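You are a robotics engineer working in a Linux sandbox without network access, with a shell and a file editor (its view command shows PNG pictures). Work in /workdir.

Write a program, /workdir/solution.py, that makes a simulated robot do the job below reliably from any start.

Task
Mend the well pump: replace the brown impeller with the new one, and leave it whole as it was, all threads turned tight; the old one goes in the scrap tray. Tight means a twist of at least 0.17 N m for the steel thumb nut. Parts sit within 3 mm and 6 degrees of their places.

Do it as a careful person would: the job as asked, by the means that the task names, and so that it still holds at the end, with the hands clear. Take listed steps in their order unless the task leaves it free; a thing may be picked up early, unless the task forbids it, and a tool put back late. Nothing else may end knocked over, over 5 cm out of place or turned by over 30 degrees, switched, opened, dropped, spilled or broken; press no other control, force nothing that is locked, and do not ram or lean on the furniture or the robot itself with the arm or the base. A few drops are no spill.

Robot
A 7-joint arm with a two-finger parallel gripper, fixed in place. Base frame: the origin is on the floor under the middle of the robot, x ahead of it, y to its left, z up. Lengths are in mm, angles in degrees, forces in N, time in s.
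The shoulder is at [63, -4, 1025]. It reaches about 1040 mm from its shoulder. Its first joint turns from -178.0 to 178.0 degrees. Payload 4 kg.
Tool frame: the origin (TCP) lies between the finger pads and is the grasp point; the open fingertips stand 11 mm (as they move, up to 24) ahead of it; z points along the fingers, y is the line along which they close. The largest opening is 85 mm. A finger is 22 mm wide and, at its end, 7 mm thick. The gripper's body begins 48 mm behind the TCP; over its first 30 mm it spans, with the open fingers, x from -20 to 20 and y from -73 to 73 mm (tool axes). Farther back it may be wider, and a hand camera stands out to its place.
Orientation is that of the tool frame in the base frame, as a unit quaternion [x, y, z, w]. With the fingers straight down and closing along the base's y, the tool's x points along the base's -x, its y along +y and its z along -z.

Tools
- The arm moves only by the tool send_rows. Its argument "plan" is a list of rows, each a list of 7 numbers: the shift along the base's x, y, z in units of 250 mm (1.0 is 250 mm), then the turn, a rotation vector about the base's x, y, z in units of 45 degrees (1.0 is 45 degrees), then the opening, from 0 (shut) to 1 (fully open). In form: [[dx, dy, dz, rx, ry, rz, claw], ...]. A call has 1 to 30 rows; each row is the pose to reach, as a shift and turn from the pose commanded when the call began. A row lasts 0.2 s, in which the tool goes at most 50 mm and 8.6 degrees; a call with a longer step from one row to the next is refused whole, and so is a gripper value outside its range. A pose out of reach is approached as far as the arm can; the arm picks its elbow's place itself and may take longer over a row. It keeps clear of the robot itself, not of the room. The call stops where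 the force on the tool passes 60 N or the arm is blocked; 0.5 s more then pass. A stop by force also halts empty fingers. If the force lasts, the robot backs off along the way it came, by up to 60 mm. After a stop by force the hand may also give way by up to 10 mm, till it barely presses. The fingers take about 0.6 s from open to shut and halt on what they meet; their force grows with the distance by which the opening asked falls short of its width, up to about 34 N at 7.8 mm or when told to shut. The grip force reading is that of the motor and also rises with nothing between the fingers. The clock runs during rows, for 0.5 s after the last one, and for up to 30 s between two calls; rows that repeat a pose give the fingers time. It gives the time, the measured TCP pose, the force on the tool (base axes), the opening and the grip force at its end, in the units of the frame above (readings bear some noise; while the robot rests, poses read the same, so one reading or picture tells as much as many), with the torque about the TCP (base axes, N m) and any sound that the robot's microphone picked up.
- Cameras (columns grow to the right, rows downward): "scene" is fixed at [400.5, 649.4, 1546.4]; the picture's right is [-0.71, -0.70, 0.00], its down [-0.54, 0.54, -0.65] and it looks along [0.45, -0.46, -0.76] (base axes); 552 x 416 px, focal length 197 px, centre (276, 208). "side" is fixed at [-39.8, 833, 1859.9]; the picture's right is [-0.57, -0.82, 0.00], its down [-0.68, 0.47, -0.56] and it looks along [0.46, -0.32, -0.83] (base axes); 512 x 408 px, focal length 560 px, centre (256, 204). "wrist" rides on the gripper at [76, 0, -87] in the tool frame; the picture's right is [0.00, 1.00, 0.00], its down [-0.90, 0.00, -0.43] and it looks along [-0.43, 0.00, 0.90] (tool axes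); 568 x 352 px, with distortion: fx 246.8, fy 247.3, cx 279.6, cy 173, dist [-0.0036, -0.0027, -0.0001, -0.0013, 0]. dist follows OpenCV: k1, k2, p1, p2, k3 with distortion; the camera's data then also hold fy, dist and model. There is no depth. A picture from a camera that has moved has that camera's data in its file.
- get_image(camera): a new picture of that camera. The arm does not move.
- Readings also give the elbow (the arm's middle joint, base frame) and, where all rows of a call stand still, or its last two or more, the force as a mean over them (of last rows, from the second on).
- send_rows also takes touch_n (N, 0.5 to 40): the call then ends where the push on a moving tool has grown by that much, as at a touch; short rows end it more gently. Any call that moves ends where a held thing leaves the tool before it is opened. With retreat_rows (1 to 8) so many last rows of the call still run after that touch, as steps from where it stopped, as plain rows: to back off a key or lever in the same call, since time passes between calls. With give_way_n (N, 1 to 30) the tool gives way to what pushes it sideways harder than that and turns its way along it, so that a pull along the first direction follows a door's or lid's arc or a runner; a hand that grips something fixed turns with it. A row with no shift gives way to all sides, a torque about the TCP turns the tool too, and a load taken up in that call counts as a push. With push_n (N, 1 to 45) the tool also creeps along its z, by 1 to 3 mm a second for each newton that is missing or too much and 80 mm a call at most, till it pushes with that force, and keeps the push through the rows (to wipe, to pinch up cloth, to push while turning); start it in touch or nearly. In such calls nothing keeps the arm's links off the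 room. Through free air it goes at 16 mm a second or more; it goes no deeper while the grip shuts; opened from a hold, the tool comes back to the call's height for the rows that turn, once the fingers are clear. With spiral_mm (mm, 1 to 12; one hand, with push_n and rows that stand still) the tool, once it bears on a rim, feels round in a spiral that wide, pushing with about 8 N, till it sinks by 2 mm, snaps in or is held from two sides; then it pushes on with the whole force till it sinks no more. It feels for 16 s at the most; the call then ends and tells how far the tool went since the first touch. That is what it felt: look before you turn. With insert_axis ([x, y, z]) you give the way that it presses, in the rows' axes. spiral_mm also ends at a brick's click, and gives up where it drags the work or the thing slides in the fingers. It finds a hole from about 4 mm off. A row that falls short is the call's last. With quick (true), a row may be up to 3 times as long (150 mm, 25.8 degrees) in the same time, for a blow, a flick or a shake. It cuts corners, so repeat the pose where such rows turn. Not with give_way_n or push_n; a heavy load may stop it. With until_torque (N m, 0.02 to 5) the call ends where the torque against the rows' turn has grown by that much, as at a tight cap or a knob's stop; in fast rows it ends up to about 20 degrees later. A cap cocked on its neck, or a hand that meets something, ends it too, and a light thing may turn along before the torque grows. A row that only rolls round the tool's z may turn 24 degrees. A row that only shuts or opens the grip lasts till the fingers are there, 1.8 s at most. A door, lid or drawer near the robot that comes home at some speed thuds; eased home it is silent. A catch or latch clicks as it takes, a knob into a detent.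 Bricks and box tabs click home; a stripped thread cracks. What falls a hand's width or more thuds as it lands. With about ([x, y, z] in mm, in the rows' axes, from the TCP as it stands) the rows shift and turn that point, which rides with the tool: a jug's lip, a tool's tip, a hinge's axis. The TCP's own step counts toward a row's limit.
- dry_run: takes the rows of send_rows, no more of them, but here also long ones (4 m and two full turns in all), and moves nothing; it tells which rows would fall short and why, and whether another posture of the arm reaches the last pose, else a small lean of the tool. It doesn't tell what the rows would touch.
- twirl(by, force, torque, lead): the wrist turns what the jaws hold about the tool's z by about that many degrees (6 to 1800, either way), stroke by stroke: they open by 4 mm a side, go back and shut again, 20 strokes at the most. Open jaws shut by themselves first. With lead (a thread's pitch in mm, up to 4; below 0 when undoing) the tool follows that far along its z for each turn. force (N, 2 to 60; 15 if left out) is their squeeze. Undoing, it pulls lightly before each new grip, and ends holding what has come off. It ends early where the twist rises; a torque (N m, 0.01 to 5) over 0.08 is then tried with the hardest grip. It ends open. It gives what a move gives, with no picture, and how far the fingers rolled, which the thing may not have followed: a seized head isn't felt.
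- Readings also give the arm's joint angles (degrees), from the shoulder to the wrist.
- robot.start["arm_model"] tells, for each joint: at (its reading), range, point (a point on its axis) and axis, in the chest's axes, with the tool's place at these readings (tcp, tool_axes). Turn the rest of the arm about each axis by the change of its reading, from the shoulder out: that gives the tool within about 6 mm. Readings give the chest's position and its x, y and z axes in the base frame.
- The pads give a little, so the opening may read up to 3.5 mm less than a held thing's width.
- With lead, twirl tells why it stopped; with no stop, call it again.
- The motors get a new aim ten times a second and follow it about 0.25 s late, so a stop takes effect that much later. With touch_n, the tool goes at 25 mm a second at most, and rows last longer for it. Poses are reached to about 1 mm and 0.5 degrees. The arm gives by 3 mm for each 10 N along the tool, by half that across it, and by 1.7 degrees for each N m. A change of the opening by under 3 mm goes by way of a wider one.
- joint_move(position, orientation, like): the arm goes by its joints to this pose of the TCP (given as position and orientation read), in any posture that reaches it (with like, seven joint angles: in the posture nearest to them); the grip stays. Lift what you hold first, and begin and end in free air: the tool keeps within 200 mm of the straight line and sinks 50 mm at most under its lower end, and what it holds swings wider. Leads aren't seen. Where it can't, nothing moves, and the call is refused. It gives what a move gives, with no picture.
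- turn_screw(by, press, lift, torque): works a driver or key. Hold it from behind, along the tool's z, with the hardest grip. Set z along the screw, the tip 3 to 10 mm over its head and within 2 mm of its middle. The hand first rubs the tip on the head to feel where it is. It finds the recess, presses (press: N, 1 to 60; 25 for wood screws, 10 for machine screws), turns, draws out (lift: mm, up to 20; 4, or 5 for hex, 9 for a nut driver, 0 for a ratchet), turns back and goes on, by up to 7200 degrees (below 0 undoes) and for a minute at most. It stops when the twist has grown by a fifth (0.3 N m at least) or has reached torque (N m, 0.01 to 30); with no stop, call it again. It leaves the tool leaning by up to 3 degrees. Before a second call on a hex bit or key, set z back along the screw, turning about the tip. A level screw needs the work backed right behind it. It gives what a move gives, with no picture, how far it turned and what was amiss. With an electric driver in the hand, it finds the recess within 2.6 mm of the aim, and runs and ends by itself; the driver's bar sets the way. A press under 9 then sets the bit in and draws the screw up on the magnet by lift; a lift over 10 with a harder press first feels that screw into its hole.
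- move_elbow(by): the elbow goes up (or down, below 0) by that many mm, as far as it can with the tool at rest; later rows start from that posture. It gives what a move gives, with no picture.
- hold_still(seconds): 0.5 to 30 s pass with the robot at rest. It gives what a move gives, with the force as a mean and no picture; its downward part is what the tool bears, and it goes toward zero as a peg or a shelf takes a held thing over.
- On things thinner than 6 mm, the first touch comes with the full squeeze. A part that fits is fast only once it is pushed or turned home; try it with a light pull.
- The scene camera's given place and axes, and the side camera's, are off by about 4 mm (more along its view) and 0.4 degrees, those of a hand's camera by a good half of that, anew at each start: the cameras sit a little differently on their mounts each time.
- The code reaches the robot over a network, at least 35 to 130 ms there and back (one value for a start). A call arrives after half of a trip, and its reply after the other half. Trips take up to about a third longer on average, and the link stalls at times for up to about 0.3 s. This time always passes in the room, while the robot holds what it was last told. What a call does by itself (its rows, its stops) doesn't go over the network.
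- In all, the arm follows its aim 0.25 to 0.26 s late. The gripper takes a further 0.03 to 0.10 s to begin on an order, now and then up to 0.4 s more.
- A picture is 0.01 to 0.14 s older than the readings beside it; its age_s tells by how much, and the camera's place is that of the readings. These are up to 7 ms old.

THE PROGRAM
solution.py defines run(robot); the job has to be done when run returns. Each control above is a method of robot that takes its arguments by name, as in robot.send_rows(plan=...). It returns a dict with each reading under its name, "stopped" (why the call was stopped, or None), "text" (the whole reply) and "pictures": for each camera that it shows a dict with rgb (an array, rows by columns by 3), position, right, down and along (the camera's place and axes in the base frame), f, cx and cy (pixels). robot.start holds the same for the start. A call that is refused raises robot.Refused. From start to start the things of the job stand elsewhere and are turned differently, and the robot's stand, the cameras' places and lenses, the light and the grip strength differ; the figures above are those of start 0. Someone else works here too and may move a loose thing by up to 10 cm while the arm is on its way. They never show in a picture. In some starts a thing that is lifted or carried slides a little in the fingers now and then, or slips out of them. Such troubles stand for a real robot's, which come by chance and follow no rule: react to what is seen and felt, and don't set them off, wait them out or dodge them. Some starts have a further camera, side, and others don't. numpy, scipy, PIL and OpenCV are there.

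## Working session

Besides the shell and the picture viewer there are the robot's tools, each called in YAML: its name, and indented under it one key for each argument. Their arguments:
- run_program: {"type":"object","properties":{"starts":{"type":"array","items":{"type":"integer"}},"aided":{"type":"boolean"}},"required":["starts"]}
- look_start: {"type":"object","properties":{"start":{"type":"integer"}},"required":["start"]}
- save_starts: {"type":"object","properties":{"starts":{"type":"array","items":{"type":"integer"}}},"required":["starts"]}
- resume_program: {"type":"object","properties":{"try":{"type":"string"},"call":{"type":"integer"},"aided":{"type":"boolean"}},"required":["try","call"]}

Start 0 reads:
time: 0.0
position: [374.7, 266.3, 1129.7]
orientation: [0.0, 1.0, 0.0, 0.0]
ft_force: [-0.5, 0.2, 0.1]
ft_torque: [0.02, 0.01, 0.02]
opening: 85.1
grip_force: 0.1
joint angles: [38.5, 13.5, -2.2, 75.5, 0.5, 90.9, 139.4]
elbow: [140.6, 56.1, 1434.3]
chest position: [0.1, -0.1, 1024.9]
chest axes: [[1.0, -0.0002, 0.0], [0.0002, 1.0, 0.0], [0.0, 0.0, 1.0]]
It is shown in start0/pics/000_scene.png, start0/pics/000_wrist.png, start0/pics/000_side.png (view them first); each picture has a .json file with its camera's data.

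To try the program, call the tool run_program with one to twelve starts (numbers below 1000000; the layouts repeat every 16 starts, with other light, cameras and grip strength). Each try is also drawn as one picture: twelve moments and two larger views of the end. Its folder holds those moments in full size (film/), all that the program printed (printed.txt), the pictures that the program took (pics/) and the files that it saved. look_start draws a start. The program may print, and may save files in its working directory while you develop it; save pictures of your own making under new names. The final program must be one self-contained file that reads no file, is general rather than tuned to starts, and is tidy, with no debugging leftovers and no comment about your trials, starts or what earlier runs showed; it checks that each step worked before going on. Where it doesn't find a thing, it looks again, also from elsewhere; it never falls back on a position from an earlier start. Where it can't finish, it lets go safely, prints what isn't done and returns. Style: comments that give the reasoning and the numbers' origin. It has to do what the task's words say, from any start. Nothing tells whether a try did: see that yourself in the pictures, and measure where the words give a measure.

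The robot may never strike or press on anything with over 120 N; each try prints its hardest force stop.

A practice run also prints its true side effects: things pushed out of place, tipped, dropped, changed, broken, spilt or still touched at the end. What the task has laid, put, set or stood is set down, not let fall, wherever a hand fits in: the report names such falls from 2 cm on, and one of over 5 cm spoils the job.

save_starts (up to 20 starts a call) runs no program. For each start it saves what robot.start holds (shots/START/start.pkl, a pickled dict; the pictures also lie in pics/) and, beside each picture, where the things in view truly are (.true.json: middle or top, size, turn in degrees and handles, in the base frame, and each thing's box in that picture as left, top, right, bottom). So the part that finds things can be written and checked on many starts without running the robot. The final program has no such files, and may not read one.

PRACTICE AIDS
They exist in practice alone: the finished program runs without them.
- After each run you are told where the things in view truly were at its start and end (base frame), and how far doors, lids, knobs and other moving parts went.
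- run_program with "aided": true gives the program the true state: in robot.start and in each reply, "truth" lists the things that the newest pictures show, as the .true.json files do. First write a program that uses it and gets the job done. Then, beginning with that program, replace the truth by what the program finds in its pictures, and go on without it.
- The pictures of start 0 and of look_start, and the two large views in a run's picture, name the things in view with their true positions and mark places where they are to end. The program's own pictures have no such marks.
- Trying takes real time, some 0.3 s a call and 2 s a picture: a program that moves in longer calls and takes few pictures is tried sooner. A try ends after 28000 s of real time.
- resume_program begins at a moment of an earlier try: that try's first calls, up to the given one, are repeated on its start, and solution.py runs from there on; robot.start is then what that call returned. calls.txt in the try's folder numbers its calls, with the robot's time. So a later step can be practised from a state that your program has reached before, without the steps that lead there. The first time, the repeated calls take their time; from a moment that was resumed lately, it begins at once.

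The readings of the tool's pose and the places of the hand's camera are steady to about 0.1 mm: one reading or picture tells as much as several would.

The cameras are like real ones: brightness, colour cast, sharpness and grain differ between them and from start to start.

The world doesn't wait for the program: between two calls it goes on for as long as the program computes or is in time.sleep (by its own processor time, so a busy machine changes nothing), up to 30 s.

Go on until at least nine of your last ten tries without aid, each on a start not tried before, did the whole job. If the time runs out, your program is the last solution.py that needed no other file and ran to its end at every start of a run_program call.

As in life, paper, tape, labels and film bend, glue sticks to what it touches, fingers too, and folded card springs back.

```bash
cd /workdir; ls -laR . | head -50; cat start0/pics/*.json; nproc; python3 -V
```

```text
.:
total 16
drwxr-xr-x  4 agent agent 4096 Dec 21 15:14 .
drwxr-xr-x 22 root  root  4096 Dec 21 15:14 ..
drwxr-xr-x  2 agent agent 4096 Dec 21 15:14 pics
drwxr-xr-x  3 agent agent 4096 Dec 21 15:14 start0

./pics:
total 8
drwxr-xr-x 2 agent agent 4096 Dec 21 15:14 .
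drwxr-xr-x 4 agent agent 4096 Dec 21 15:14 ..

./start0:
total 12
drwxr-xr-x 3 agent agent 4096 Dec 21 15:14 .
drwxr-xr-x 4 agent agent 4096 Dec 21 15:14 ..
drwxr-xr-x 2 agent agent 4096 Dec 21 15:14 pics

./start0/pics:
total 832
drwxr-xr-x 2 agent agent   4096 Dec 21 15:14 .
drwxr-xr-x 3 agent agent   4096 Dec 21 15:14 ..
-rw-r--r-- 1 agent agent    197 Jan  1  1970 000_scene.json
-rw-r--r-- 1 agent agent 296569 Jan  1  1970 000_scene.png
-rw-r--r-- 1 agent agent    194 Jan  1  1970 000_side.json
-rw-r--r-- 1 agent agent 274435 Jan  1  1970 000_side.png
-rw-r--r-- 1 agent agent    274 Jan  1  1970 000_wrist.json
-rw-r--r-- 1 agent agent 252271 Jan  1  1970 000_wrist.png
{"position": [400.5, 649.4, 1546.4], "right": [-0.7094, -0.7048, 0.0], "down": [-0.5385, 0.5421, -0.6451], "along": [0.4547, -0.4577, -0.7641], "f": 196.8, "cx": 276.0, "cy": 208.0, "age_s": 0.035}{"position": [-39.8, 833.0, 1859.9], "right": [-0.5651, -0.825, 0.0], "down": [-0.6819, 0.467, -0.563], "along": [0.4645, -0.3181, -0.8265], "f": 560.5, "cx": 256.0, "cy": 204.0, "age_s": 0.026}{"position": [298.9, 266.5, 1217.3], "right": [-0.0011, 1.0, -0.0001], "down": [0.9024, 0.001, 0.4309], "along": [0.4309, 0.0005, -0.9024], "f": 246.8, "cx": 279.6, "cy": 173.0, "fy": 247.3, "dist": [-0.0036, -0.0027, -0.0001, -0.0013, 0], "model": "radial", "age_s": 0.049}2
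Python 3.13.15
```

View /workdir/start0/pics/000_scene.png

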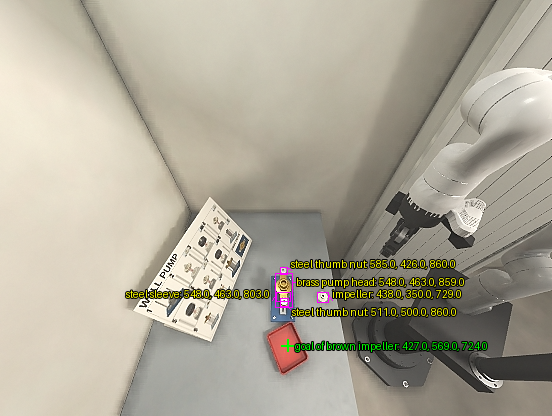

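View /workdir/start0/pics/000_wrist.png

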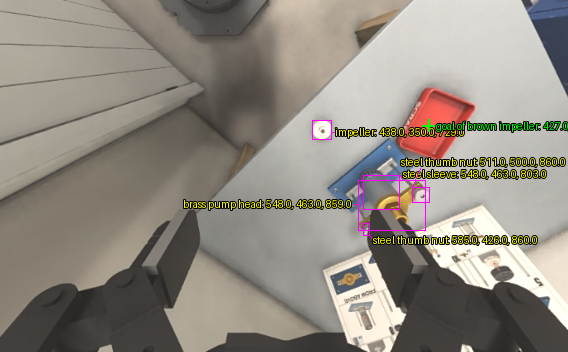

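View /workdir/start0/pics/000_side.png

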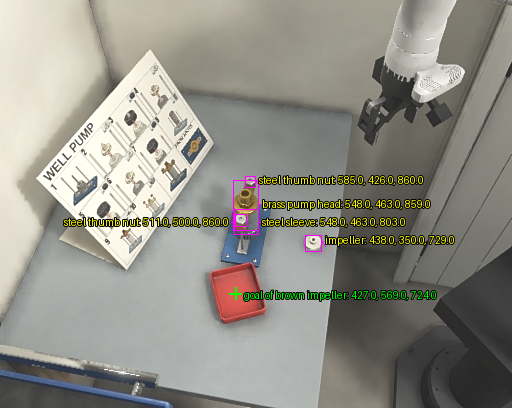

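save_starts:
  starts: [0,1,2,3,4,5,6,7,8,9,10,11,12,13,14,15]

```text
shots/0: start.pkl, pics/000_scene.true.json, pics/000_wrist.true.json, pics/000_side.true.json
shots/1: start.pkl, pics/000_scene.true.json, pics/000_wrist.true.json, pics/000_side.true.json
shots/2: start.pkl, pics/000_scene.true.json, pics/000_wrist.true.json, pics/000_side.true.json
shots/3: start.pkl, pics/000_scene.true.json, pics/000_wrist.true.json, pics/000_side.true.json
shots/4: start.pkl, pics/000_scene.true.json, pics/000_wrist.true.json, pics/000_side.true.json
shots/5: start.pkl, pics/000_scene.true.json, pics/000_wrist.true.json, pics/000_side.true.json
shots/6: start.pkl, pics/000_scene.true.json, pics/000_wrist.true.json, pics/000_side.true.json
shots/7: start.pkl, pics/000_scene.true.json, pics/000_wrist.true.json, pics/000_side.true.json
shots/8: start.pkl, pics/000_scene.true.json, pics/000_wrist.true.json, pics/000_side.true.json
shots/9: start.pkl, pics/000_scene.true.json, pics/000_wrist.true.json, pics/000_side.true.json
shots/10: start.pkl, pics/000_scene.true.json, pics/000_wrist.true.json, pics/000_side.true.json
shots/11: start.pkl, pics/000_scene.true.json, pics/000_wrist.true.json, pics/000_side.true.json
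shots/12: start.pkl, pics/000_scene.true.json, pics/000_wrist.true.json, pics/000_side.true.json
shots/13: start.pkl, pics/000_scene.true.json, pics/000_wrist.true.json, pics/000_side.true.json
shots/14: start.pkl, pics/000_scene.true.json, pics/000_wrist.true.json, pics/000_side.true.json
shots/15: start.pkl, pics/000_scene.true.json, pics/000_wrist.true.json, pics/000_side.true.json
```

```bash
cd /workdir; ls -R shots/0; cat shots/0/pics/*.true.json; python3 -c "
import pickle
s=pickle.load(open('shots/0/start.pkl','rb'))
for k,v in s.items():
    if k=='pictures':
        for c,p in v.items(): print(c,{a:(b if a!='rgb' else b.shape) for a,b in p.items()})
    else: print(k,v)
"; pip list 2>/dev/null
```

```text
shots/0:
pics
start.pkl

shots/0/pics:
000_scene.json
000_scene.png
000_scene.true.json
000_side.json
000_side.png
000_side.true.json
000_wrist.json
000_wrist.png
000_wrist.true.json
{"time_s": 0.0, "things": [{"name": "impeller", "centre": [438.0, 350.0, 729.0], "size": [38.0, 38.0, 18.0], "yaw": -15.0, "tilt": 0, "foot_top_z": [720.0, 738.0], "box": [317, 292, 328, 302]}, {"name": "steel sleeve", "centre": [548.0, 463.0, 803.0], "size": [54.0, 54.0, 78.0], "yaw": -45.0, "tilt": 0, "foot_top_z": [764.0, 842.0], "box": [276, 292, 290, 301]}, {"name": "brass pump head", "centre": [548.0, 463.0, 859.0], "size": [128.0, 56.0, 55.0], "yaw": -45.0, "tilt": 0, "foot_top_z": [831.0, 886.0], "box": [275, 273, 292, 307]}, {"name": "steel thumb nut", "centre": [511.0, 500.0, 860.0], "size": [24.0, 24.0, 15.0], "yaw": -45.0, "tilt": 0, "foot_top_z": [852.0, 867.0], "box": [280, 298, 288, 306]}, {"name": "steel thumb nut", "centre": [585.0, 426.0, 860.0], "size": [24.0, 24.0, 15.0], "yaw": -45.0, "tilt": 0, "foot_top_z": [852.0, 867.0], "box": [280, 267, 287, 274]}, {"name":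 "scrap tray", "top": [427.0, 569.0, 724.0], "size": [108.0, 88.0], "yaw": -20.0}]}{"time_s": 0.0, "things": [{"name": "impeller", "centre": [438.0, 350.0, 729.0], "size": [38.0, 38.0, 18.0], "yaw": -15.0, "tilt": 0, "foot_top_z": [720.0, 738.0], "box": [305, 235, 321, 251]}, {"name": "steel sleeve", "centre": [548.0, 463.0, 803.0], "size": [54.0, 54.0, 78.0], "yaw": -45.0, "tilt": 0, "foot_top_z": [764.0, 842.0], "box": [234, 209, 258, 234]}, {"name": "brass pump head", "centre": [548.0, 463.0, 859.0], "size": [128.0, 56.0, 55.0], "yaw": -45.0, "tilt": 0, "foot_top_z": [831.0, 886.0], "box": [233, 180, 258, 230]}, {"name": "steel thumb nut", "centre": [511.0, 500.0, 860.0], "size": [24.0, 24.0, 15.0], "yaw": -45.0, "tilt": 0, "foot_top_z": [852.0, 867.0], "box": [235, 214, 246, 226]}, {"name": "steel thumb nut", "centre": [585.0, 426.0, 860.0], "size": [24.0, 24.0, 15.0], "yaw": -45.0, "tilt": 0, "foot_top_z": [852.0, 867.0], "box": [245, 176, 255, 187]}, {"name": "scrap tray", "top": [427.0, 569.0, 724.0], "size": [108.0, 88.0], "yaw": -20.0}]}{"time_s": 0.0, "things": [{"name": "impeller", "centre": [438.0, 350.0, 729.0], "size": [38.0, 38.0, 18.0], "yaw": -15.0, "tilt": 0, "foot_top_z": [720.0, 738.0], "box": [312, 120, 331, 139]}, {"name": "steel sleeve", "centre": [548.0, 463.0, 803.0], "size": [54.0, 54.0, 78.0], "yaw": -45.0, "tilt": 0, "foot_top_z": [764.0, 842.0], "box": [363, 175, 399, 209]}, {"name": "brass pump head", "centre": [548.0, 463.0, 859.0], "size": [128.0, 56.0, 55.0], "yaw": -45.0, "tilt": 0, "foot_top_z": [831.0, 886.0], "box": [358, 180, 425, 230]}, {"name": "steel thumb nut", "centre": [511.0, 500.0, 860.0], "size": [24.0, 24.0, 15.0], "yaw": -45.0, "tilt": 0, "foot_top_z": [852.0, 867.0], "box": [412, 187, 429, 202]}, {"name": "steel thumb nut",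 "centre": [585.0, 426.0, 860.0], "size": [24.0, 24.0, 15.0], "yaw": -45.0, "tilt": 0, "foot_top_z": [852.0, 867.0], "box": [363, 223, 369, 235]}, {"name": "scrap tray", "top": [427.0, 569.0, 724.0], "size": [108.0, 88.0], "yaw": -20.0}]}stopped None
text time: 0.0
position: [374.7, 266.3, 1129.7]
orientation: [0.0, 1.0, 0.0, 0.0]
ft_force: [-0.5, 0.2, 0.1]
ft_torque: [0.02, 0.01, 0.02]
opening: 85.1
grip_force: 0.1
joint angles: [38.5, 13.5, -2.2, 75.5, 0.5, 90.9, 139.4]
elbow: [140.6, 56.1, 1434.3]
chest position: [0.1, -0.1, 1024.9]
chest axes: [[1.0, -0.0002, 0.0], [0.0002, 1.0, 0.0], [0.0, 0.0, 1.0]]
time 0.0
position [374.7, 266.3, 1129.7]
orientation [0.0, 1.0, 0.0, 0.0]
ft_force [-0.5, 0.2, 0.1]
ft_torque [0.02, 0.01, 0.02]
opening 85.1
grip_force 0.1
joint angles [38.5, 13.5, -2.2, 75.5, 0.5, 90.9, 139.4]
elbow [140.6, 56.1, 1434.3]
chest position [0.1, -0.1, 1024.9]
chest axes [[1.0, -0.0002, 0.0], [0.0002, 1.0, 0.0], [0.0, 0.0, 1.0]]
scene {'position': array([ 400.5,  649.4, 1546.4]), 'right': array([-0.7094, -0.7048,  0.    ]), 'down': array([-0.5385,  0.5421, -0.6451]), 'along': array([ 0.4547, -0.4577, -0.7641]), 'f': 196.8, 'cx': 276.0, 'cy': 208.0, 'age_s': 0.035, 'rgb': (416, 552, 3)}
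wrist {'position': array([ 298.9,  266.5, 1217.3]), 'right': array([-1.1e-03,  1.0e+00, -1.0e-04]), 'down': array([0.9024, 0.001 , 0.4309]), 'along': array([ 4.309e-01,  5.000e-04, -9.024e-01]), 'f': 246.8, 'cx': 279.6, 'cy': 173.0, 'fy': 247.3, 'dist': array([-0.0036, -0.0027, -0.0001, -0.0013,  0.    ]), 'model': 'radial', 'age_s': 0.049, 'rgb': (352, 568, 3)}
side {'position': array([ -39.8,  833. , 1859.9]), 'right': array([-0.5651, -0.825 ,  0.    ]), 'down': array([-0.6819,  0.467 , -0.563 ]), 'along': array([ 0.4645, -0.3181, -0.8265]), 'f': 560.5, 'cx': 256.0, 'cy': 204.0, 'age_s': 0.026, 'rgb': (408, 512, 3)}
arm_model {'at': [38.45, 13.54, -2.19, 75.51, 0.51, 90.95, 139.41], 'range': [[-175.0, 175.0], [-126.0, 126.0], [-175.0, 175.0], [2.0, 145.0], [-175.0, 175.0], [-117.0, 117.0], [-175.0, 175.0]], 'point': [[60.0, 0.0, -128.4], [63.3, -4.2, 0.0], [105.9, 21.4, 204.5], [140.3, 56.9, 409.1], [294.4, 197.3, 412.7], [374.8, 266.3, 414.5], [374.7, 266.4, 247.0]], 'axis': [[0.0, 0.0, 1.0], [-0.6218, 0.7831, 0.0], [-0.1833, -0.1455, -0.9722], [-0.6505, 0.7594, 0.009], [-0.7595, -0.6503, -0.0167], [-0.6504, 0.7596, 0.0], [-0.0001, -0.0001, 1.0]], 'slides': [False, False, False, False, False, False, False], 'tcp': [374.7, 266.5, 105.0], 'tool_axes': [[-1.0, 0.0003, -0.0001], [0.0003, 1.0, 0.0001], [0.0001, 0.0001, -1.0]]}
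```

```bash
cd /workdir; python3 -c "
import pickle,json,glob,numpy as np
from PIL import Image
for i in range(16):
    s=pickle.load(open(f'shots/{i}/start.pkl','rb'))
    print(i,s['position'],s['orientation'],s['joint angles'],s['chest position'],{c:(p['rgb'].shape,p['f']) for c,p in s['pictures'].items()})
    th={}
    for f in glob.glob(f'shots/{i}/pics/*.true.json'):
        for t in json.load(open(f))['things']:
            th[(t['name'],tuple(t.get('centre',t.get('top'))))]=t
    for k,t in sorted(th.items()): print('    ',k,t['size'],t['yaw'],t.get('foot_top_z'))
"
python3 -c "
import pickle
from PIL import Image
for cam in ['scene','side','wrist']:
    M=Image.new('RGB',(4*500,4*380))
    for i in range(16):
        s=pickle.load(open(f'/workdir/shots/{i}/start.pkl','rb'))
        if cam in s['pictures']:
            im=Image.fromarray(s['pictures'][cam]['rgb']); im.thumbnail((500,380)); M.paste(im,((i%4)*500,(i//4)*380))
    M.save(f'/tmp/m_{cam}.png')
"; python3 -c "import cv2,scipy,numpy;print(cv2.__version__,scipy.__version__,numpy.__version__)"; python3 -c "import matplotlib"
```

```text
0 [374.7, 266.3, 1129.7] [0.0, 1.0, 0.0, 0.0] [38.5, 13.5, -2.2, 75.5, 0.5, 90.9, 139.4] [0.1, -0.1, 1024.9] {'scene': ((416, 552, 3), 196.8), 'wrist': ((352, 568, 3), 246.8), 'side': ((408, 512, 3), 560.5)}
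     ('brass pump head', (548.0, 463.0, 859.0)) [128.0, 56.0, 55.0] -45.0 [831.0, 886.0]
     ('impeller', (438.0, 350.0, 729.0)) [38.0, 38.0, 18.0] -15.0 [720.0, 738.0]
     ('scrap tray', (427.0, 569.0, 724.0)) [108.0, 88.0] -20.0 None
     ('steel sleeve', (548.0, 463.0, 803.0)) [54.0, 54.0, 78.0] -45.0 [764.0, 842.0]
     ('steel thumb nut', (511.0, 500.0, 860.0)) [24.0, 24.0, 15.0] -45.0 [852.0, 867.0]
     ('steel thumb nut', (585.0, 426.0, 860.0)) [24.0, 24.0, 15.0] -45.0 [852.0, 867.0]
1 [147.5, 345.9, 1129.7] [0.0, 1.0, 0.0, 0.0] [75.7, 5.8, 0.1, 84.9, 0.0, 89.2, 104.4] [0.1, 0.1, 1024.8] {'scene': ((416, 552, 3), 214.5), 'wrist': ((352, 568, 3), 246.8), 'side': ((408, 512, 3), 509.7)}
     ('brass pump head', (513.0, 498.0, 859.0)) [128.0, 56.0, 55.0] -45.0 [831.0, 886.0]
     ('impeller', (471.0, 368.0, 729.0)) [38.0, 38.0, 18.0] 75.0 [720.0, 738.0]
     ('scrap tray', (297.0, 550.0, 724.0)) [108.0, 88.0] 112.0 None
     ('steel sleeve', (513.0, 498.0, 803.0)) [54.0, 54.0, 78.0] -45.0 [764.0, 842.0]
     ('steel thumb nut', (476.0, 535.0, 860.0)) [24.0, 24.0, 15.0] -45.0 [852.0, 867.0]
     ('steel thumb nut', (550.0, 462.0, 860.0)) [24.0, 24.0, 15.0] -45.0 [852.0, 867.0]
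2 [187.4, 419.7, 1068.2] [0.0, 1.0, 0.0, 0.0] [72.6, 17.7, -0.4, 81.0, 0.1, 81.2, 106.9] [-0.1, -0.0, 1024.8] {'scene': ((416, 552, 3), 270.0), 'wrist': ((352, 568, 3), 246.8), 'side': ((408, 512, 3), 560.5)}
     ('brass pump head', (407.0, 392.0, 859.0)) [128.0, 56.0, 55.0] -45.0 [831.0, 886.0]
     ('impeller', (306.0, 384.0, 729.0)) [38.0, 38.0, 18.0] -161.0 [720.0, 738.0]
     ('scrap tray', (256.0, 563.0, 724.0)) [108.0, 88.0] 114.0 None
     ('scrap tray', (256.0, 563.0, 734.0)) [120.0, 100.0, 28.0] 114.0 [720.0, 748.0]
     ('steel sleeve', (407.0, 392.0, 803.0)) [54.0, 54.0, 78.0] -45.0 [764.0, 842.0]
     ('steel thumb nut', (370.0, 429.0, 860.0)) [24.0, 24.0, 15.0] -45.0 [852.0, 867.0]
     ('steel thumb nut', (443.0, 356.0, 860.0)) [24.0, 24.0, 15.0] -45.0 [852.0, 867.0]
3 [311.7, 338.0, 1102.4] [0.0, 1.0, 0.0, 0.0] [53.4, 14.8, 0.4, 78.8, -0.1, 86.4, 127.0] [0.0, 0.2, 1024.8] {'scene': ((416, 552, 3), 222.3), 'wrist': ((352, 568, 3), 246.8), 'side': ((408, 512, 3), 544.8)}
     ('brass pump head', (371.0, 428.0, 859.0)) [128.0, 56.0, 55.0] -45.0 [831.0, 886.0]
     ('impeller', (464.0, 454.0, 729.0)) [38.0, 38.0, 18.0] -151.0 [720.0, 738.0]
     ('scrap tray', (227.0, 559.0, 724.0)) [108.0, 88.0] 55.0 None
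     ('scrap tray', (227.0, 559.0, 734.0)) [120.0, 100.0, 28.0] 55.0 [720.0, 748.0]
     ('steel sleeve', (371.0, 428.0, 803.0)) [54.0, 54.0, 78.0] -45.0 [764.0, 842.0]
     ('steel thumb nut', (335.0, 464.0, 860.0)) [24.0, 24.0, 15.0] -45.0 [852.0, 867.0]
     ('steel thumb nut', (408.0, 391.0, 860.0)) [24.0, 24.0, 15.0] -45.0 [852.0, 867.0]
4 [264.1, 267.8, 1159.9] [0.0, 1.0, 0.0, 0.0] [50.2, 3.3, -2.5, 82.3, 0.1, 94.5, 127.4] [-0.2, -0.2, 1024.9] {'scene': ((416, 552, 3), 239.6), 'wrist': ((352, 568, 3), 246.8), 'side': ((408, 512, 3), 442.3)}
     ('brass pump head', (442.0, 428.0, 859.0)) [128.0, 56.0, 55.0] -45.0 [831.0, 886.0]
     ('impeller', (169.0, 480.0, 729.0)) [38.0, 38.0, 18.0] -48.0 [720.0, 738.0]
     ('scrap tray', (317.0, 546.0, 724.0)) [108.0, 88.0] -89.0 None
     ('steel sleeve', (442.0, 428.0, 803.0)) [54.0, 54.0, 78.0] -45.0 [764.0, 842.0]
     ('steel thumb nut', (405.0, 464.0, 860.0)) [24.0, 24.0, 15.0] -45.0 [852.0, 867.0]
     ('steel thumb nut', (479.0, 391.0, 860.0)) [24.0, 24.0, 15.0] -45.0 [852.0, 867.0]
5 [266.5, 359.7, 1116.7] [0.001, 1.0, 0.0, 0.0] [61.7, 13.7, 2.3, 77.6, -0.6, 88.6, 120.6] [-0.2, -0.0, 1025.0] {'scene': ((416, 552, 3), 282.0), 'wrist': ((352, 568, 3), 246.8), 'side': ((408, 512, 3), 518.7)}
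     ('brass pump head', (477.0, 534.0, 859.0)) [128.0, 56.0, 55.0] -45.0 [831.0, 886.0]
     ('impeller', (373.0, 468.0, 729.0)) [38.0, 38.0, 18.0] 169.0 [720.0, 738.0]
     ('scrap tray', (334.0, 678.0, 724.0)) [108.0, 88.0] 38.0 None
     ('steel sleeve', (477.0, 534.0, 803.0)) [54.0, 54.0, 78.0] -45.0 [764.0, 842.0]
     ('steel thumb nut', (441.0, 571.0, 860.0)) [24.0, 24.0, 15.0] -45.0 [852.0, 867.0]
     ('steel thumb nut', (514.0, 497.0, 860.0)) [24.0, 24.0, 15.0] -45.0 [852.0, 867.0]
6 [-2.6, 376.2, 1160.5] [0.0, 1.0, 0.0, 0.0] [99.4, 9.3, 0.2, 75.2, 0.0, 95.4, 80.8] [-0.0, -0.1, 1024.7] {'scene': ((416, 552, 3), 225.7), 'wrist': ((352, 568, 3), 246.8), 'side': ((408, 512, 3), 560.5)}
     ('brass pump head', (477.0, 534.0, 859.0)) [128.0, 56.0, 55.0] -45.0 [831.0, 886.0]
     ('impeller', (295.0, 495.0, 729.0)) [38.0, 38.0, 18.0] -125.0 [720.0, 738.0]
     ('scrap tray', (345.0, 668.0, 724.0)) [108.0, 88.0] 75.0 None
     ('steel sleeve', (477.0, 534.0, 803.0)) [54.0, 54.0, 78.0] -45.0 [764.0, 842.0]
     ('steel thumb nut', (441.0, 571.0, 860.0)) [24.0, 24.0, 15.0] -45.0 [852.0, 867.0]
     ('steel thumb nut', (514.0, 497.0, 860.0)) [24.0, 24.0, 15.0] -45.0 [852.0, 867.0]
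7 [414.4, -143.0, 1132.1] [0.0, 1.0, 0.0, 0.0] [3.9, 9.6, 32.3, 81.3, -5.1, 90.6, -152.0] [0.0, -0.0, 1024.8] {'scene': ((416, 552, 3), 254.6), 'wrist': ((352, 568, 3), 246.8), 'side': ((408, 512, 3), 560.5)}
     ('brass pump head', (463.0, -406.0, 859.0)) [128.0, 56.0, 55.0] -135.0 [831.0, 886.0]
     ('impeller', (630.0, -322.0, 729.0)) [38.0, 38.0, 18.0] -147.0 [720.0, 738.0]
     ('scrap tray', (564.0, -149.0, 724.0)) [108.0, 88.0] -110.0 None
     ('scrap tray', (564.0, -149.0, 734.0)) [120.0, 100.0, 28.0] -110.0 [720.0, 748.0]
     ('steel sleeve', (463.0, -406.0, 803.0)) [54.0, 54.0, 78.0] -135.0 [764.0, 842.0]
     ('steel thumb nut', (427.0, -443.0, 860.0)) [24.0, 24.0, 15.0] -135.0 [852.0, 867.0]
     ('steel thumb nut', (500.0, -370.0, 860.0)) [24.0, 24.0, 15.0] -135.0 [852.0, 867.0]
8 [409.8, 299.4, 1081.5] [0.0, 1.0, 0.0, 0.0] [40.5, 20.5, 0.1, 74.6, 0.0, 84.9, 139.6] [0.1, -0.3, 1024.8] {'scene': ((416, 552, 3), 256.1), 'wrist': ((352, 568, 3), 246.8), 'side': ((408, 512, 3), 507.2)}
     ('brass pump head', (477.0, 463.0, 859.0)) [128.0, 56.0, 55.0] -45.0 [831.0, 886.0]
     ('impeller', (399.0, 433.0, 729.0)) [38.0, 38.0, 18.0] 165.0 [720.0, 738.0]
     ('scrap tray', (319.0, 555.0, 724.0)) [108.0, 88.0] 56.0 None
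     ('scrap tray', (319.0, 555.0, 734.0)) [120.0, 100.0, 28.0] 56.0 [720.0, 748.0]
     ('steel sleeve', (477.0, 463.0, 803.0)) [54.0, 54.0, 78.0] -45.0 [764.0, 842.0]
     ('steel thumb nut', (441.0, 500.0, 860.0)) [24.0, 24.0, 15.0] -45.0 [852.0, 867.0]
     ('steel thumb nut', (514.0, 426.0, 860.0)) [24.0, 24.0, 15.0] -45.0 [852.0, 867.0]
9 [90.0, 450.6, 1065.1] [-0.001, 1.0, 0.0, 0.001] [90.2, 19.4, 6.0, 79.2, -2.0, 81.5, 95.9] [0.1, -0.1, 1024.8] {'scene': ((416, 552, 3), 284.5), 'wrist': ((352, 568, 3), 246.8), 'side': ((408, 512, 3), 524.7)}
     ('brass pump head', (477.0, 534.0, 859.0)) [128.0, 56.0, 55.0] -45.0 [831.0, 886.0]
     ('impeller', (365.0, 473.0, 729.0)) [38.0, 38.0, 18.0] -96.0 [720.0, 738.0]
     ('scrap tray', (273.0, 642.0, 724.0)) [108.0, 88.0] -173.0 None
     ('scrap tray', (273.0, 642.0, 734.0)) [120.0, 100.0, 28.0] -173.0 [720.0, 748.0]
     ('steel sleeve', (477.0, 534.0, 803.0)) [54.0, 54.0, 78.0] -45.0 [764.0, 842.0]
     ('steel thumb nut', (441.0, 571.0, 860.0)) [24.0, 24.0, 15.0] -45.0 [852.0, 867.0]
     ('steel thumb nut', (514.0, 497.0, 860.0)) [24.0, 24.0, 15.0] -45.0 [852.0, 867.0]
10 [374.7, 266.4, 1109.8] [0.0, 1.0, 0.0, 0.0] [39.0, 13.5, -1.4, 79.1, 0.3, 87.3, 139.6] [0.0, 0.2, 1024.7] {'scene': ((416, 552, 3), 249.0), 'wrist': ((352, 568, 3), 246.8), 'side': ((408, 512, 3), 457.6)}
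     ('brass pump head', (442.0, 498.0, 859.0)) [128.0, 56.0, 55.0] -45.0 [831.0, 886.0]
     ('impeller', (342.0, 435.0, 729.0)) [38.0, 38.0, 18.0] 63.0 [720.0, 738.0]
     ('scrap tray', (214.0, 678.0, 724.0)) [108.0, 88.0] -59.0 None
     ('steel sleeve', (442.0, 498.0, 803.0)) [54.0, 54.0, 78.0] -45.0 [764.0, 842.0]
     ('steel thumb nut', (405.0, 535.0, 860.0)) [24.0, 24.0, 15.0] -45.0 [852.0, 867.0]
     ('steel thumb nut', (479.0, 462.0, 860.0)) [24.0, 24.0, 15.0] -45.0 [852.0, 867.0]
11 [422.8, 97.4, 1152.3] [0.0, 1.0, 0.0, 0.0] [-31.1, 17.5, -65.1, 76.3, 15.9, 95.9, 148.7] [0.0, -0.1, 1024.8] {'scene': ((416, 552, 3), 232.5), 'wrist': ((352, 568, 3), 246.8), 'side': ((408, 512, 3), 489.3)}
     ('brass pump head', (477.0, 534.0, 859.0)) [128.0, 56.0, 55.0] -45.0 [831.0, 886.0]
     ('impeller', (214.0, 637.0, 729.0)) [38.0, 38.0, 18.0] -17.0 [720.0, 738.0]
     ('scrap tray', (341.0, 693.0, 724.0)) [108.0, 88.0] -33.0 None
     ('steel sleeve', (477.0, 534.0, 803.0)) [54.0, 54.0, 78.0] -45.0 [764.0, 842.0]
     ('steel thumb nut', (441.0, 571.0, 860.0)) [24.0, 24.0, 15.0] -45.0 [852.0, 867.0]
     ('steel thumb nut', (514.0, 497.0, 860.0)) [24.0, 24.0, 15.0] -45.0 [852.0, 867.0]
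12 [334.1, -303.8, 1074.9] [0.0, 1.0, 0.0, 0.0] [-47.9, 13.6, 0.2, 85.5, -0.1, 81.0, -131.8] [0.0, -0.0, 1024.7] {'scene': ((416, 552, 3), 217.4), 'wrist': ((352, 568, 3), 246.8), 'side': ((408, 512, 3), 447.3)}
     ('brass pump head', (615.0, -60.0, 859.0)) [128.0, 56.0, 55.0] -90.0 [831.0, 886.0]
     ('impeller', (689.0, -9.0, 729.0)) [38.0, 38.0, 18.0] 98.0 [720.0, 738.0]
     ('scrap tray', (529.0, 160.0, 724.0)) [108.0, 88.0] -38.0 None
     ('steel sleeve', (615.0, -60.0, 803.0)) [54.0, 54.0, 78.0] -90.0 [764.0, 842.0]
     ('steel thumb nut', (615.0, -112.0, 860.0)) [24.0, 24.0, 15.0] -90.0 [852.0, 867.0]
     ('steel thumb nut', (615.0, -8.0, 860.0)) [24.0, 24.0, 15.0] -90.0 [852.0, 867.0]
13 [271.6, 260.4, 1161.1] [0.0, 1.0, 0.0, 0.0] [50.0, 3.0, -0.8, 82.3, 0.0, 94.7, 129.3] [-0.1, 0.0, 1024.9] {'scene': ((416, 552, 3), 238.5), 'wrist': ((352, 568, 3), 246.8), 'side': ((408, 512, 3), 560.5)}
     ('brass pump head', (510.0, 465.0, 859.0)) [128.0, 56.0, 55.0] 0.0 [831.0, 886.0]
     ('impeller', (448.0, 540.0, 729.0)) [38.0, 38.0, 18.0] 75.0 [720.0, 738.0]
     ('scrap tray', (281.0, 427.0, 724.0)) [108.0, 88.0] 33.0 None
     ('steel sleeve', (510.0, 465.0, 803.0)) [54.0, 54.0, 78.0] 0.0 [764.0, 842.0]
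     ('steel thumb nut', (458.0, 465.0, 860.0)) [24.0, 24.0, 15.0] 0.0 [852.0, 867.0]
     ('steel thumb nut', (562.0, 465.0, 860.0)) [24.0, 24.0, 15.0] 0.0 [852.0, 867.0]
14 [173.2, 333.8, 1148.8] [0.0, 1.0, 0.0, 0.0] [70.8, 5.3, -0.2, 82.1, 0.0, 92.7, 108.9] [0.1, 0.0, 1024.8] {'scene': ((416, 552, 3), 239.5), 'wrist': ((352, 568, 3), 246.8), 'side': ((408, 512, 3), 460.9)}
     ('brass pump head', (442.0, 428.0, 859.0)) [128.0, 56.0, 55.0] -45.0 [831.0, 886.0]
     ('impeller', (378.0, 398.0, 729.0)) [38.0, 38.0, 18.0] 162.0 [720.0, 738.0]
     ('scrap tray', (261.0, 593.0, 724.0)) [108.0, 88.0] -15.0 None
     ('steel sleeve', (442.0, 428.0, 803.0)) [54.0, 54.0, 78.0] -45.0 [764.0, 842.0]
     ('steel thumb nut', (405.0, 464.0, 860.0)) [24.0, 24.0, 15.0] -45.0 [852.0, 867.0]
     ('steel thumb nut', (479.0, 391.0, 860.0)) [24.0, 24.0, 15.0] -45.0 [852.0, 867.0]
15 [457.9, 38.7, 1105.8] [0.0, 1.0, 0.0, 0.0] [-38.3, 23.0, -66.2, 80.6, 20.9, 89.7, 153.8] [-0.0, -0.0, 1024.8] {'scene': ((416, 552, 3), 230.7), 'wrist': ((352, 568, 3), 246.8), 'side': ((408, 512, 3), 520.2)}
     ('brass pump head', (548.0, 180.0, 859.0)) [128.0, 56.0, 55.0] -45.0 [831.0, 886.0]
     ('impeller', (667.0, 315.0, 729.0)) [38.0, 38.0, 18.0] -18.0 [720.0, 738.0]
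     ('scrap tray', (403.0, 179.0, 724.0)) [108.0, 88.0] -145.0 None
     ('scrap tray', (403.0, 179.0, 734.0)) [120.0, 100.0, 28.0] -145.0 [720.0, 748.0]
     ('steel sleeve', (548.0, 180.0, 803.0)) [54.0, 54.0, 78.0] -45.0 [764.0, 842.0]
     ('steel thumb nut', (511.0, 217.0, 860.0)) [24.0, 24.0, 15.0] -45.0 [852.0, 867.0]
     ('steel thumb nut', (585.0, 143.0, 860.0)) [24.0, 24.0, 15.0] -45.0 [852.0, 867.0]
4.12.0 1.16.1 2.3.5Traceback (most recent call last):
  File "<string>", line 1, in <module>
    import matplotlib
ModuleNotFoundError: No module named 'matplotlib'
```

View /tmp/m_scene.png

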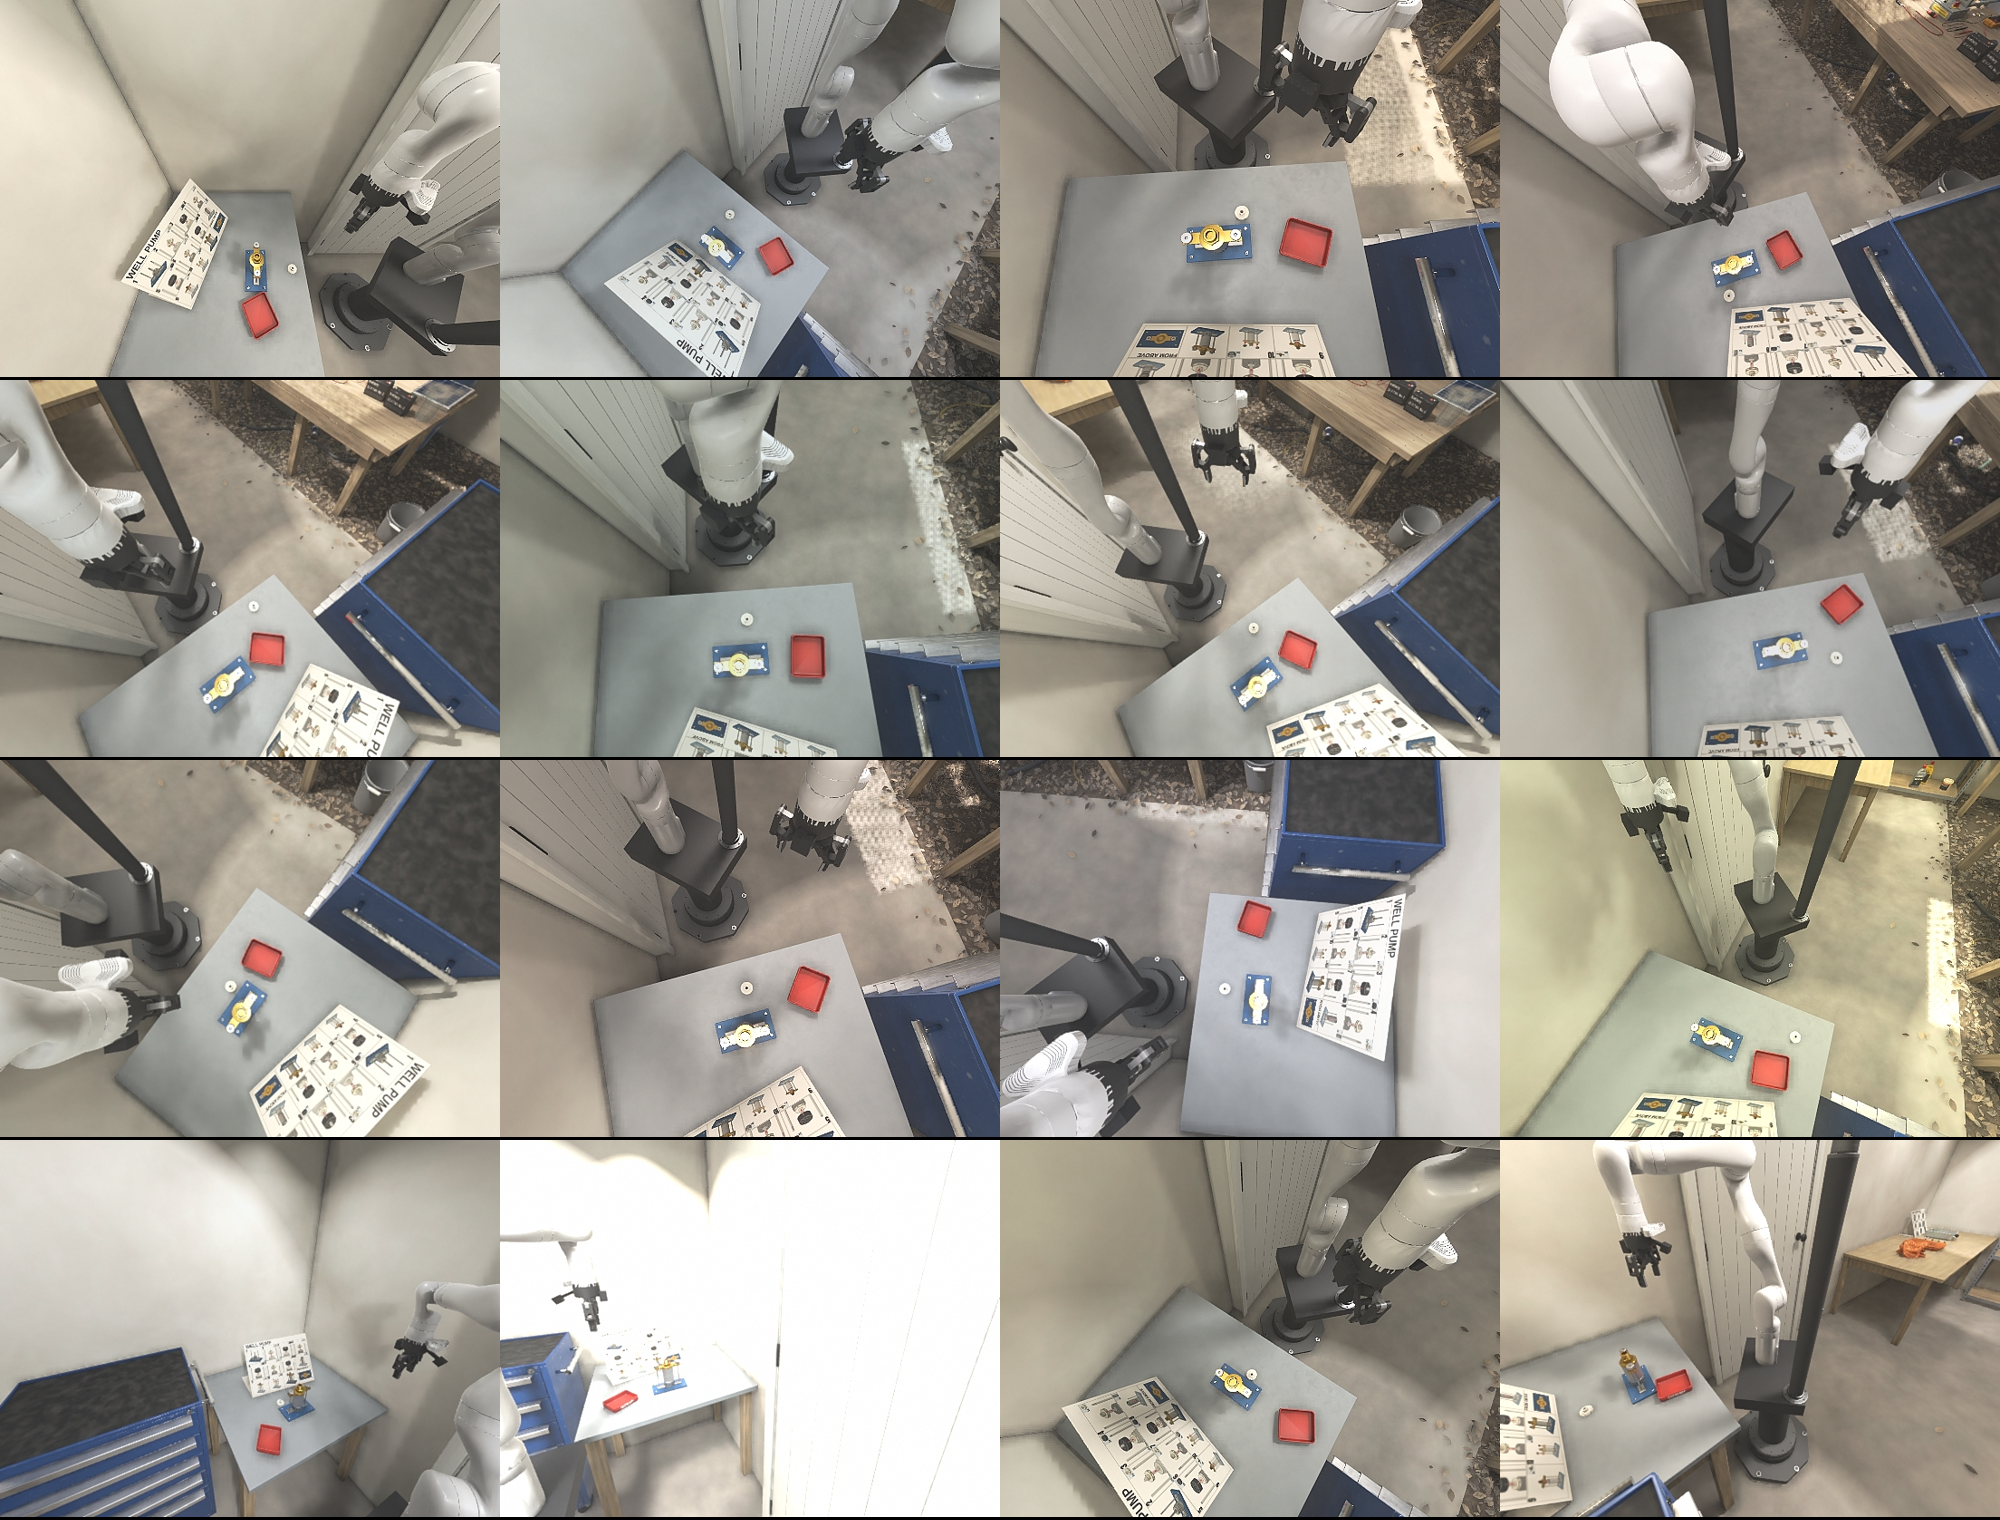

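View /tmp/m_wrist.png

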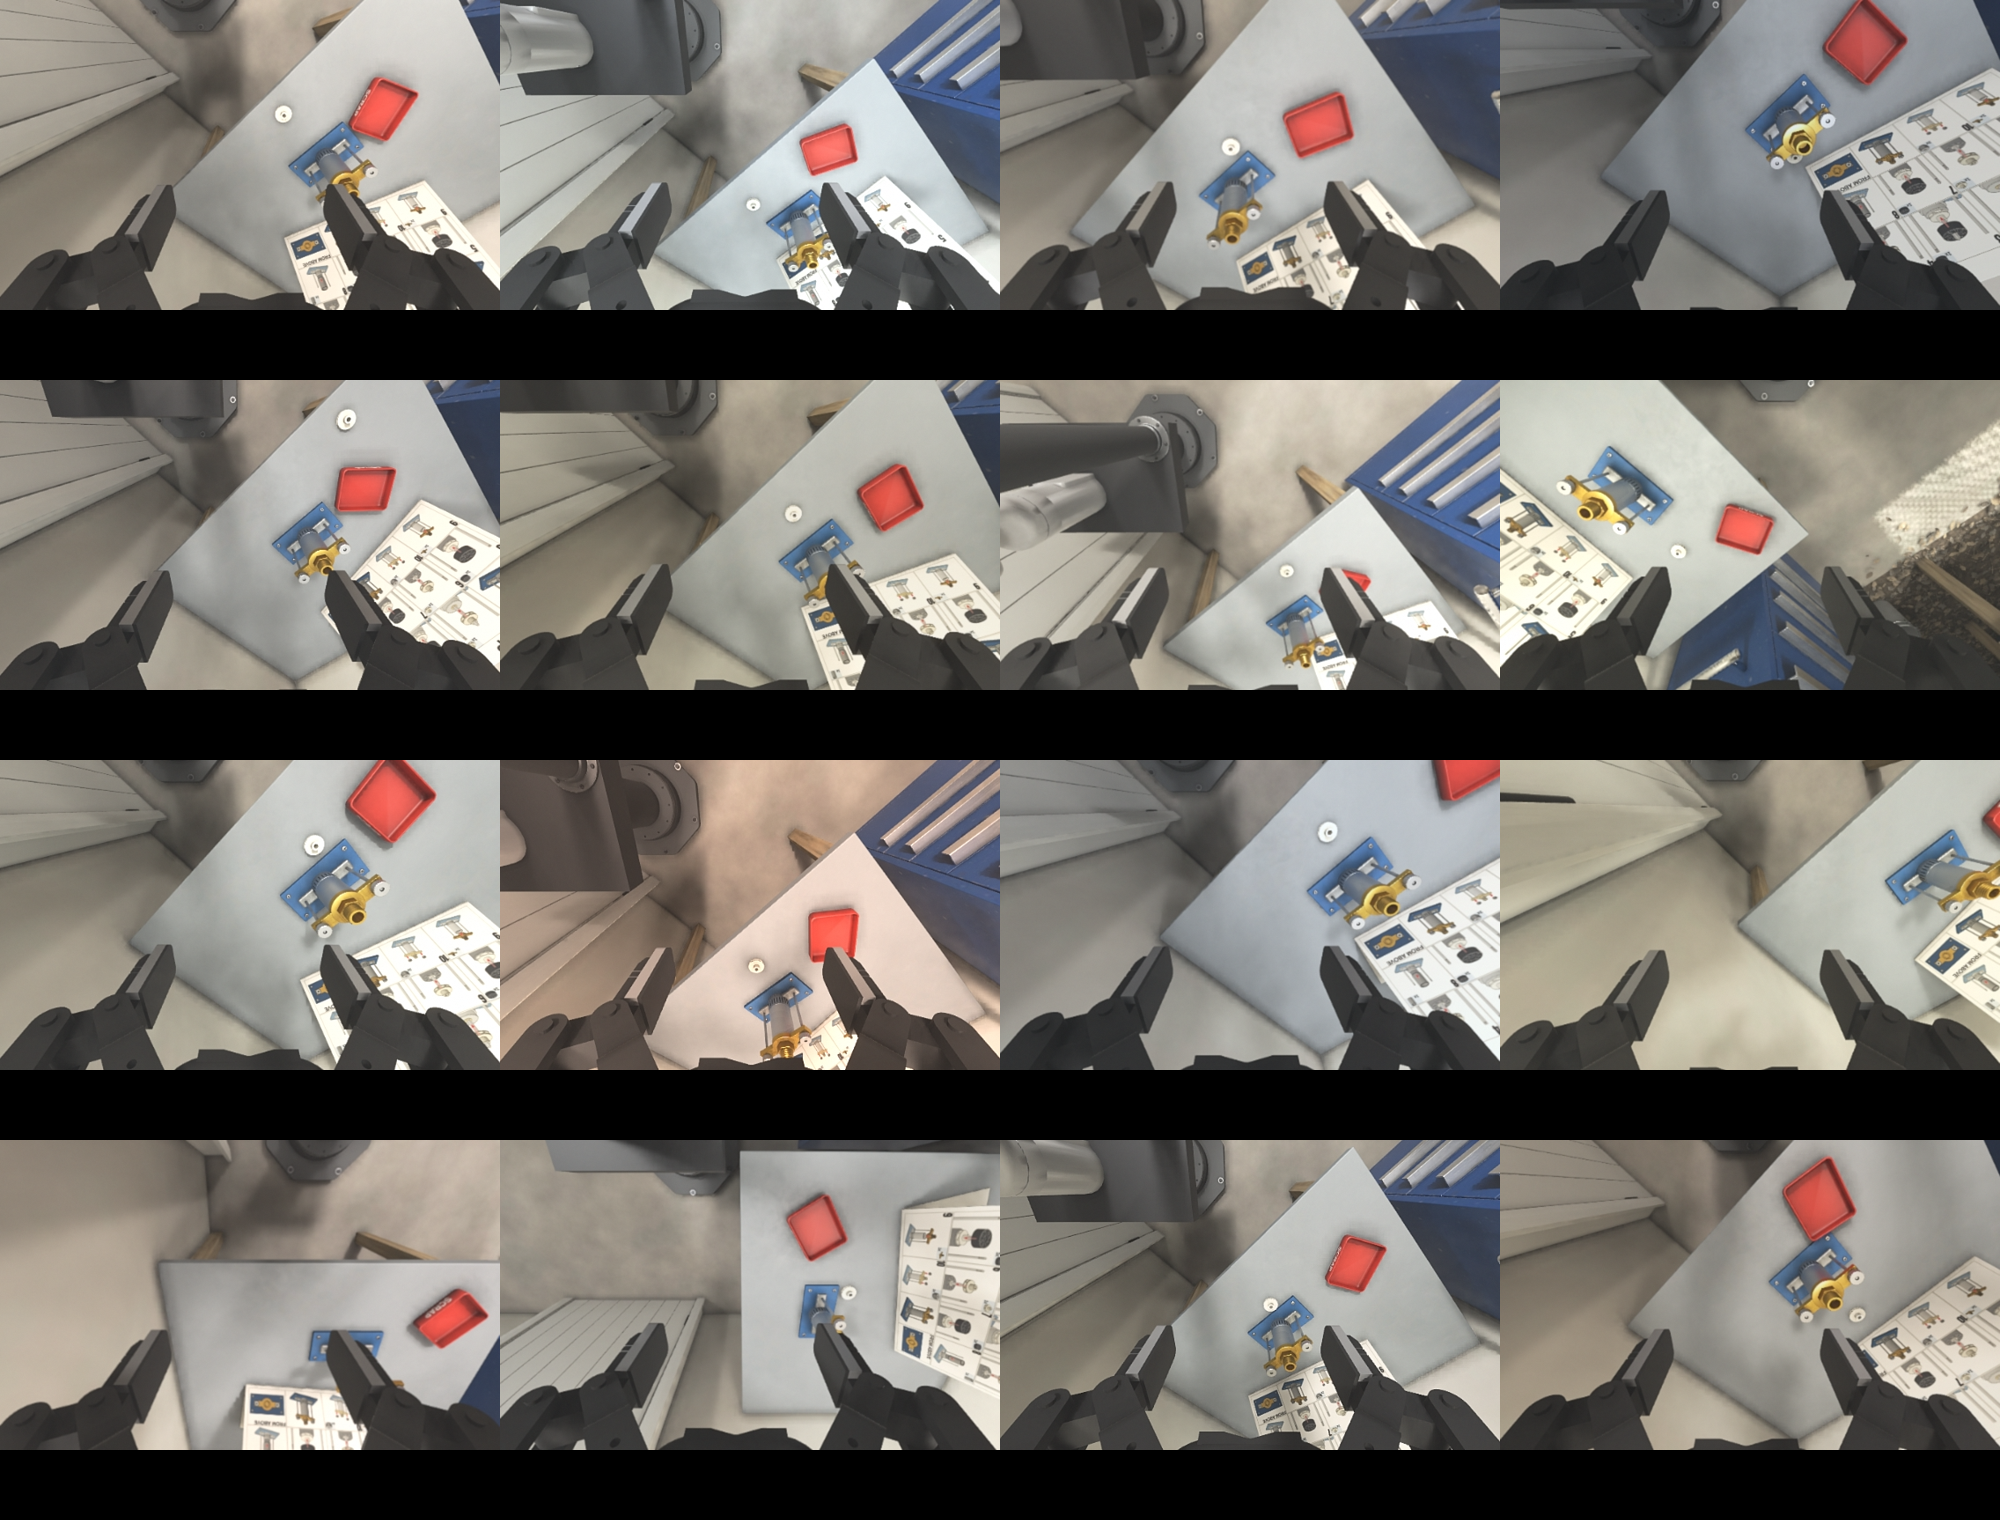

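```bash
cd /workdir; python3 -c "
import pickle
from PIL import Image
M=Image.new('RGB',(4*500,4*400))
for i in range(16):
    s=pickle.load(open(f'/workdir/shots/{i}/start.pkl','rb'))
    im=Image.fromarray(s['pictures']['side']['rgb']); im.thumbnail((500,400)); M.paste(im,((i%4)*500,(i//4)*400))
M.save('/tmp/m_side.png')
"
```

```text
(no output)
```

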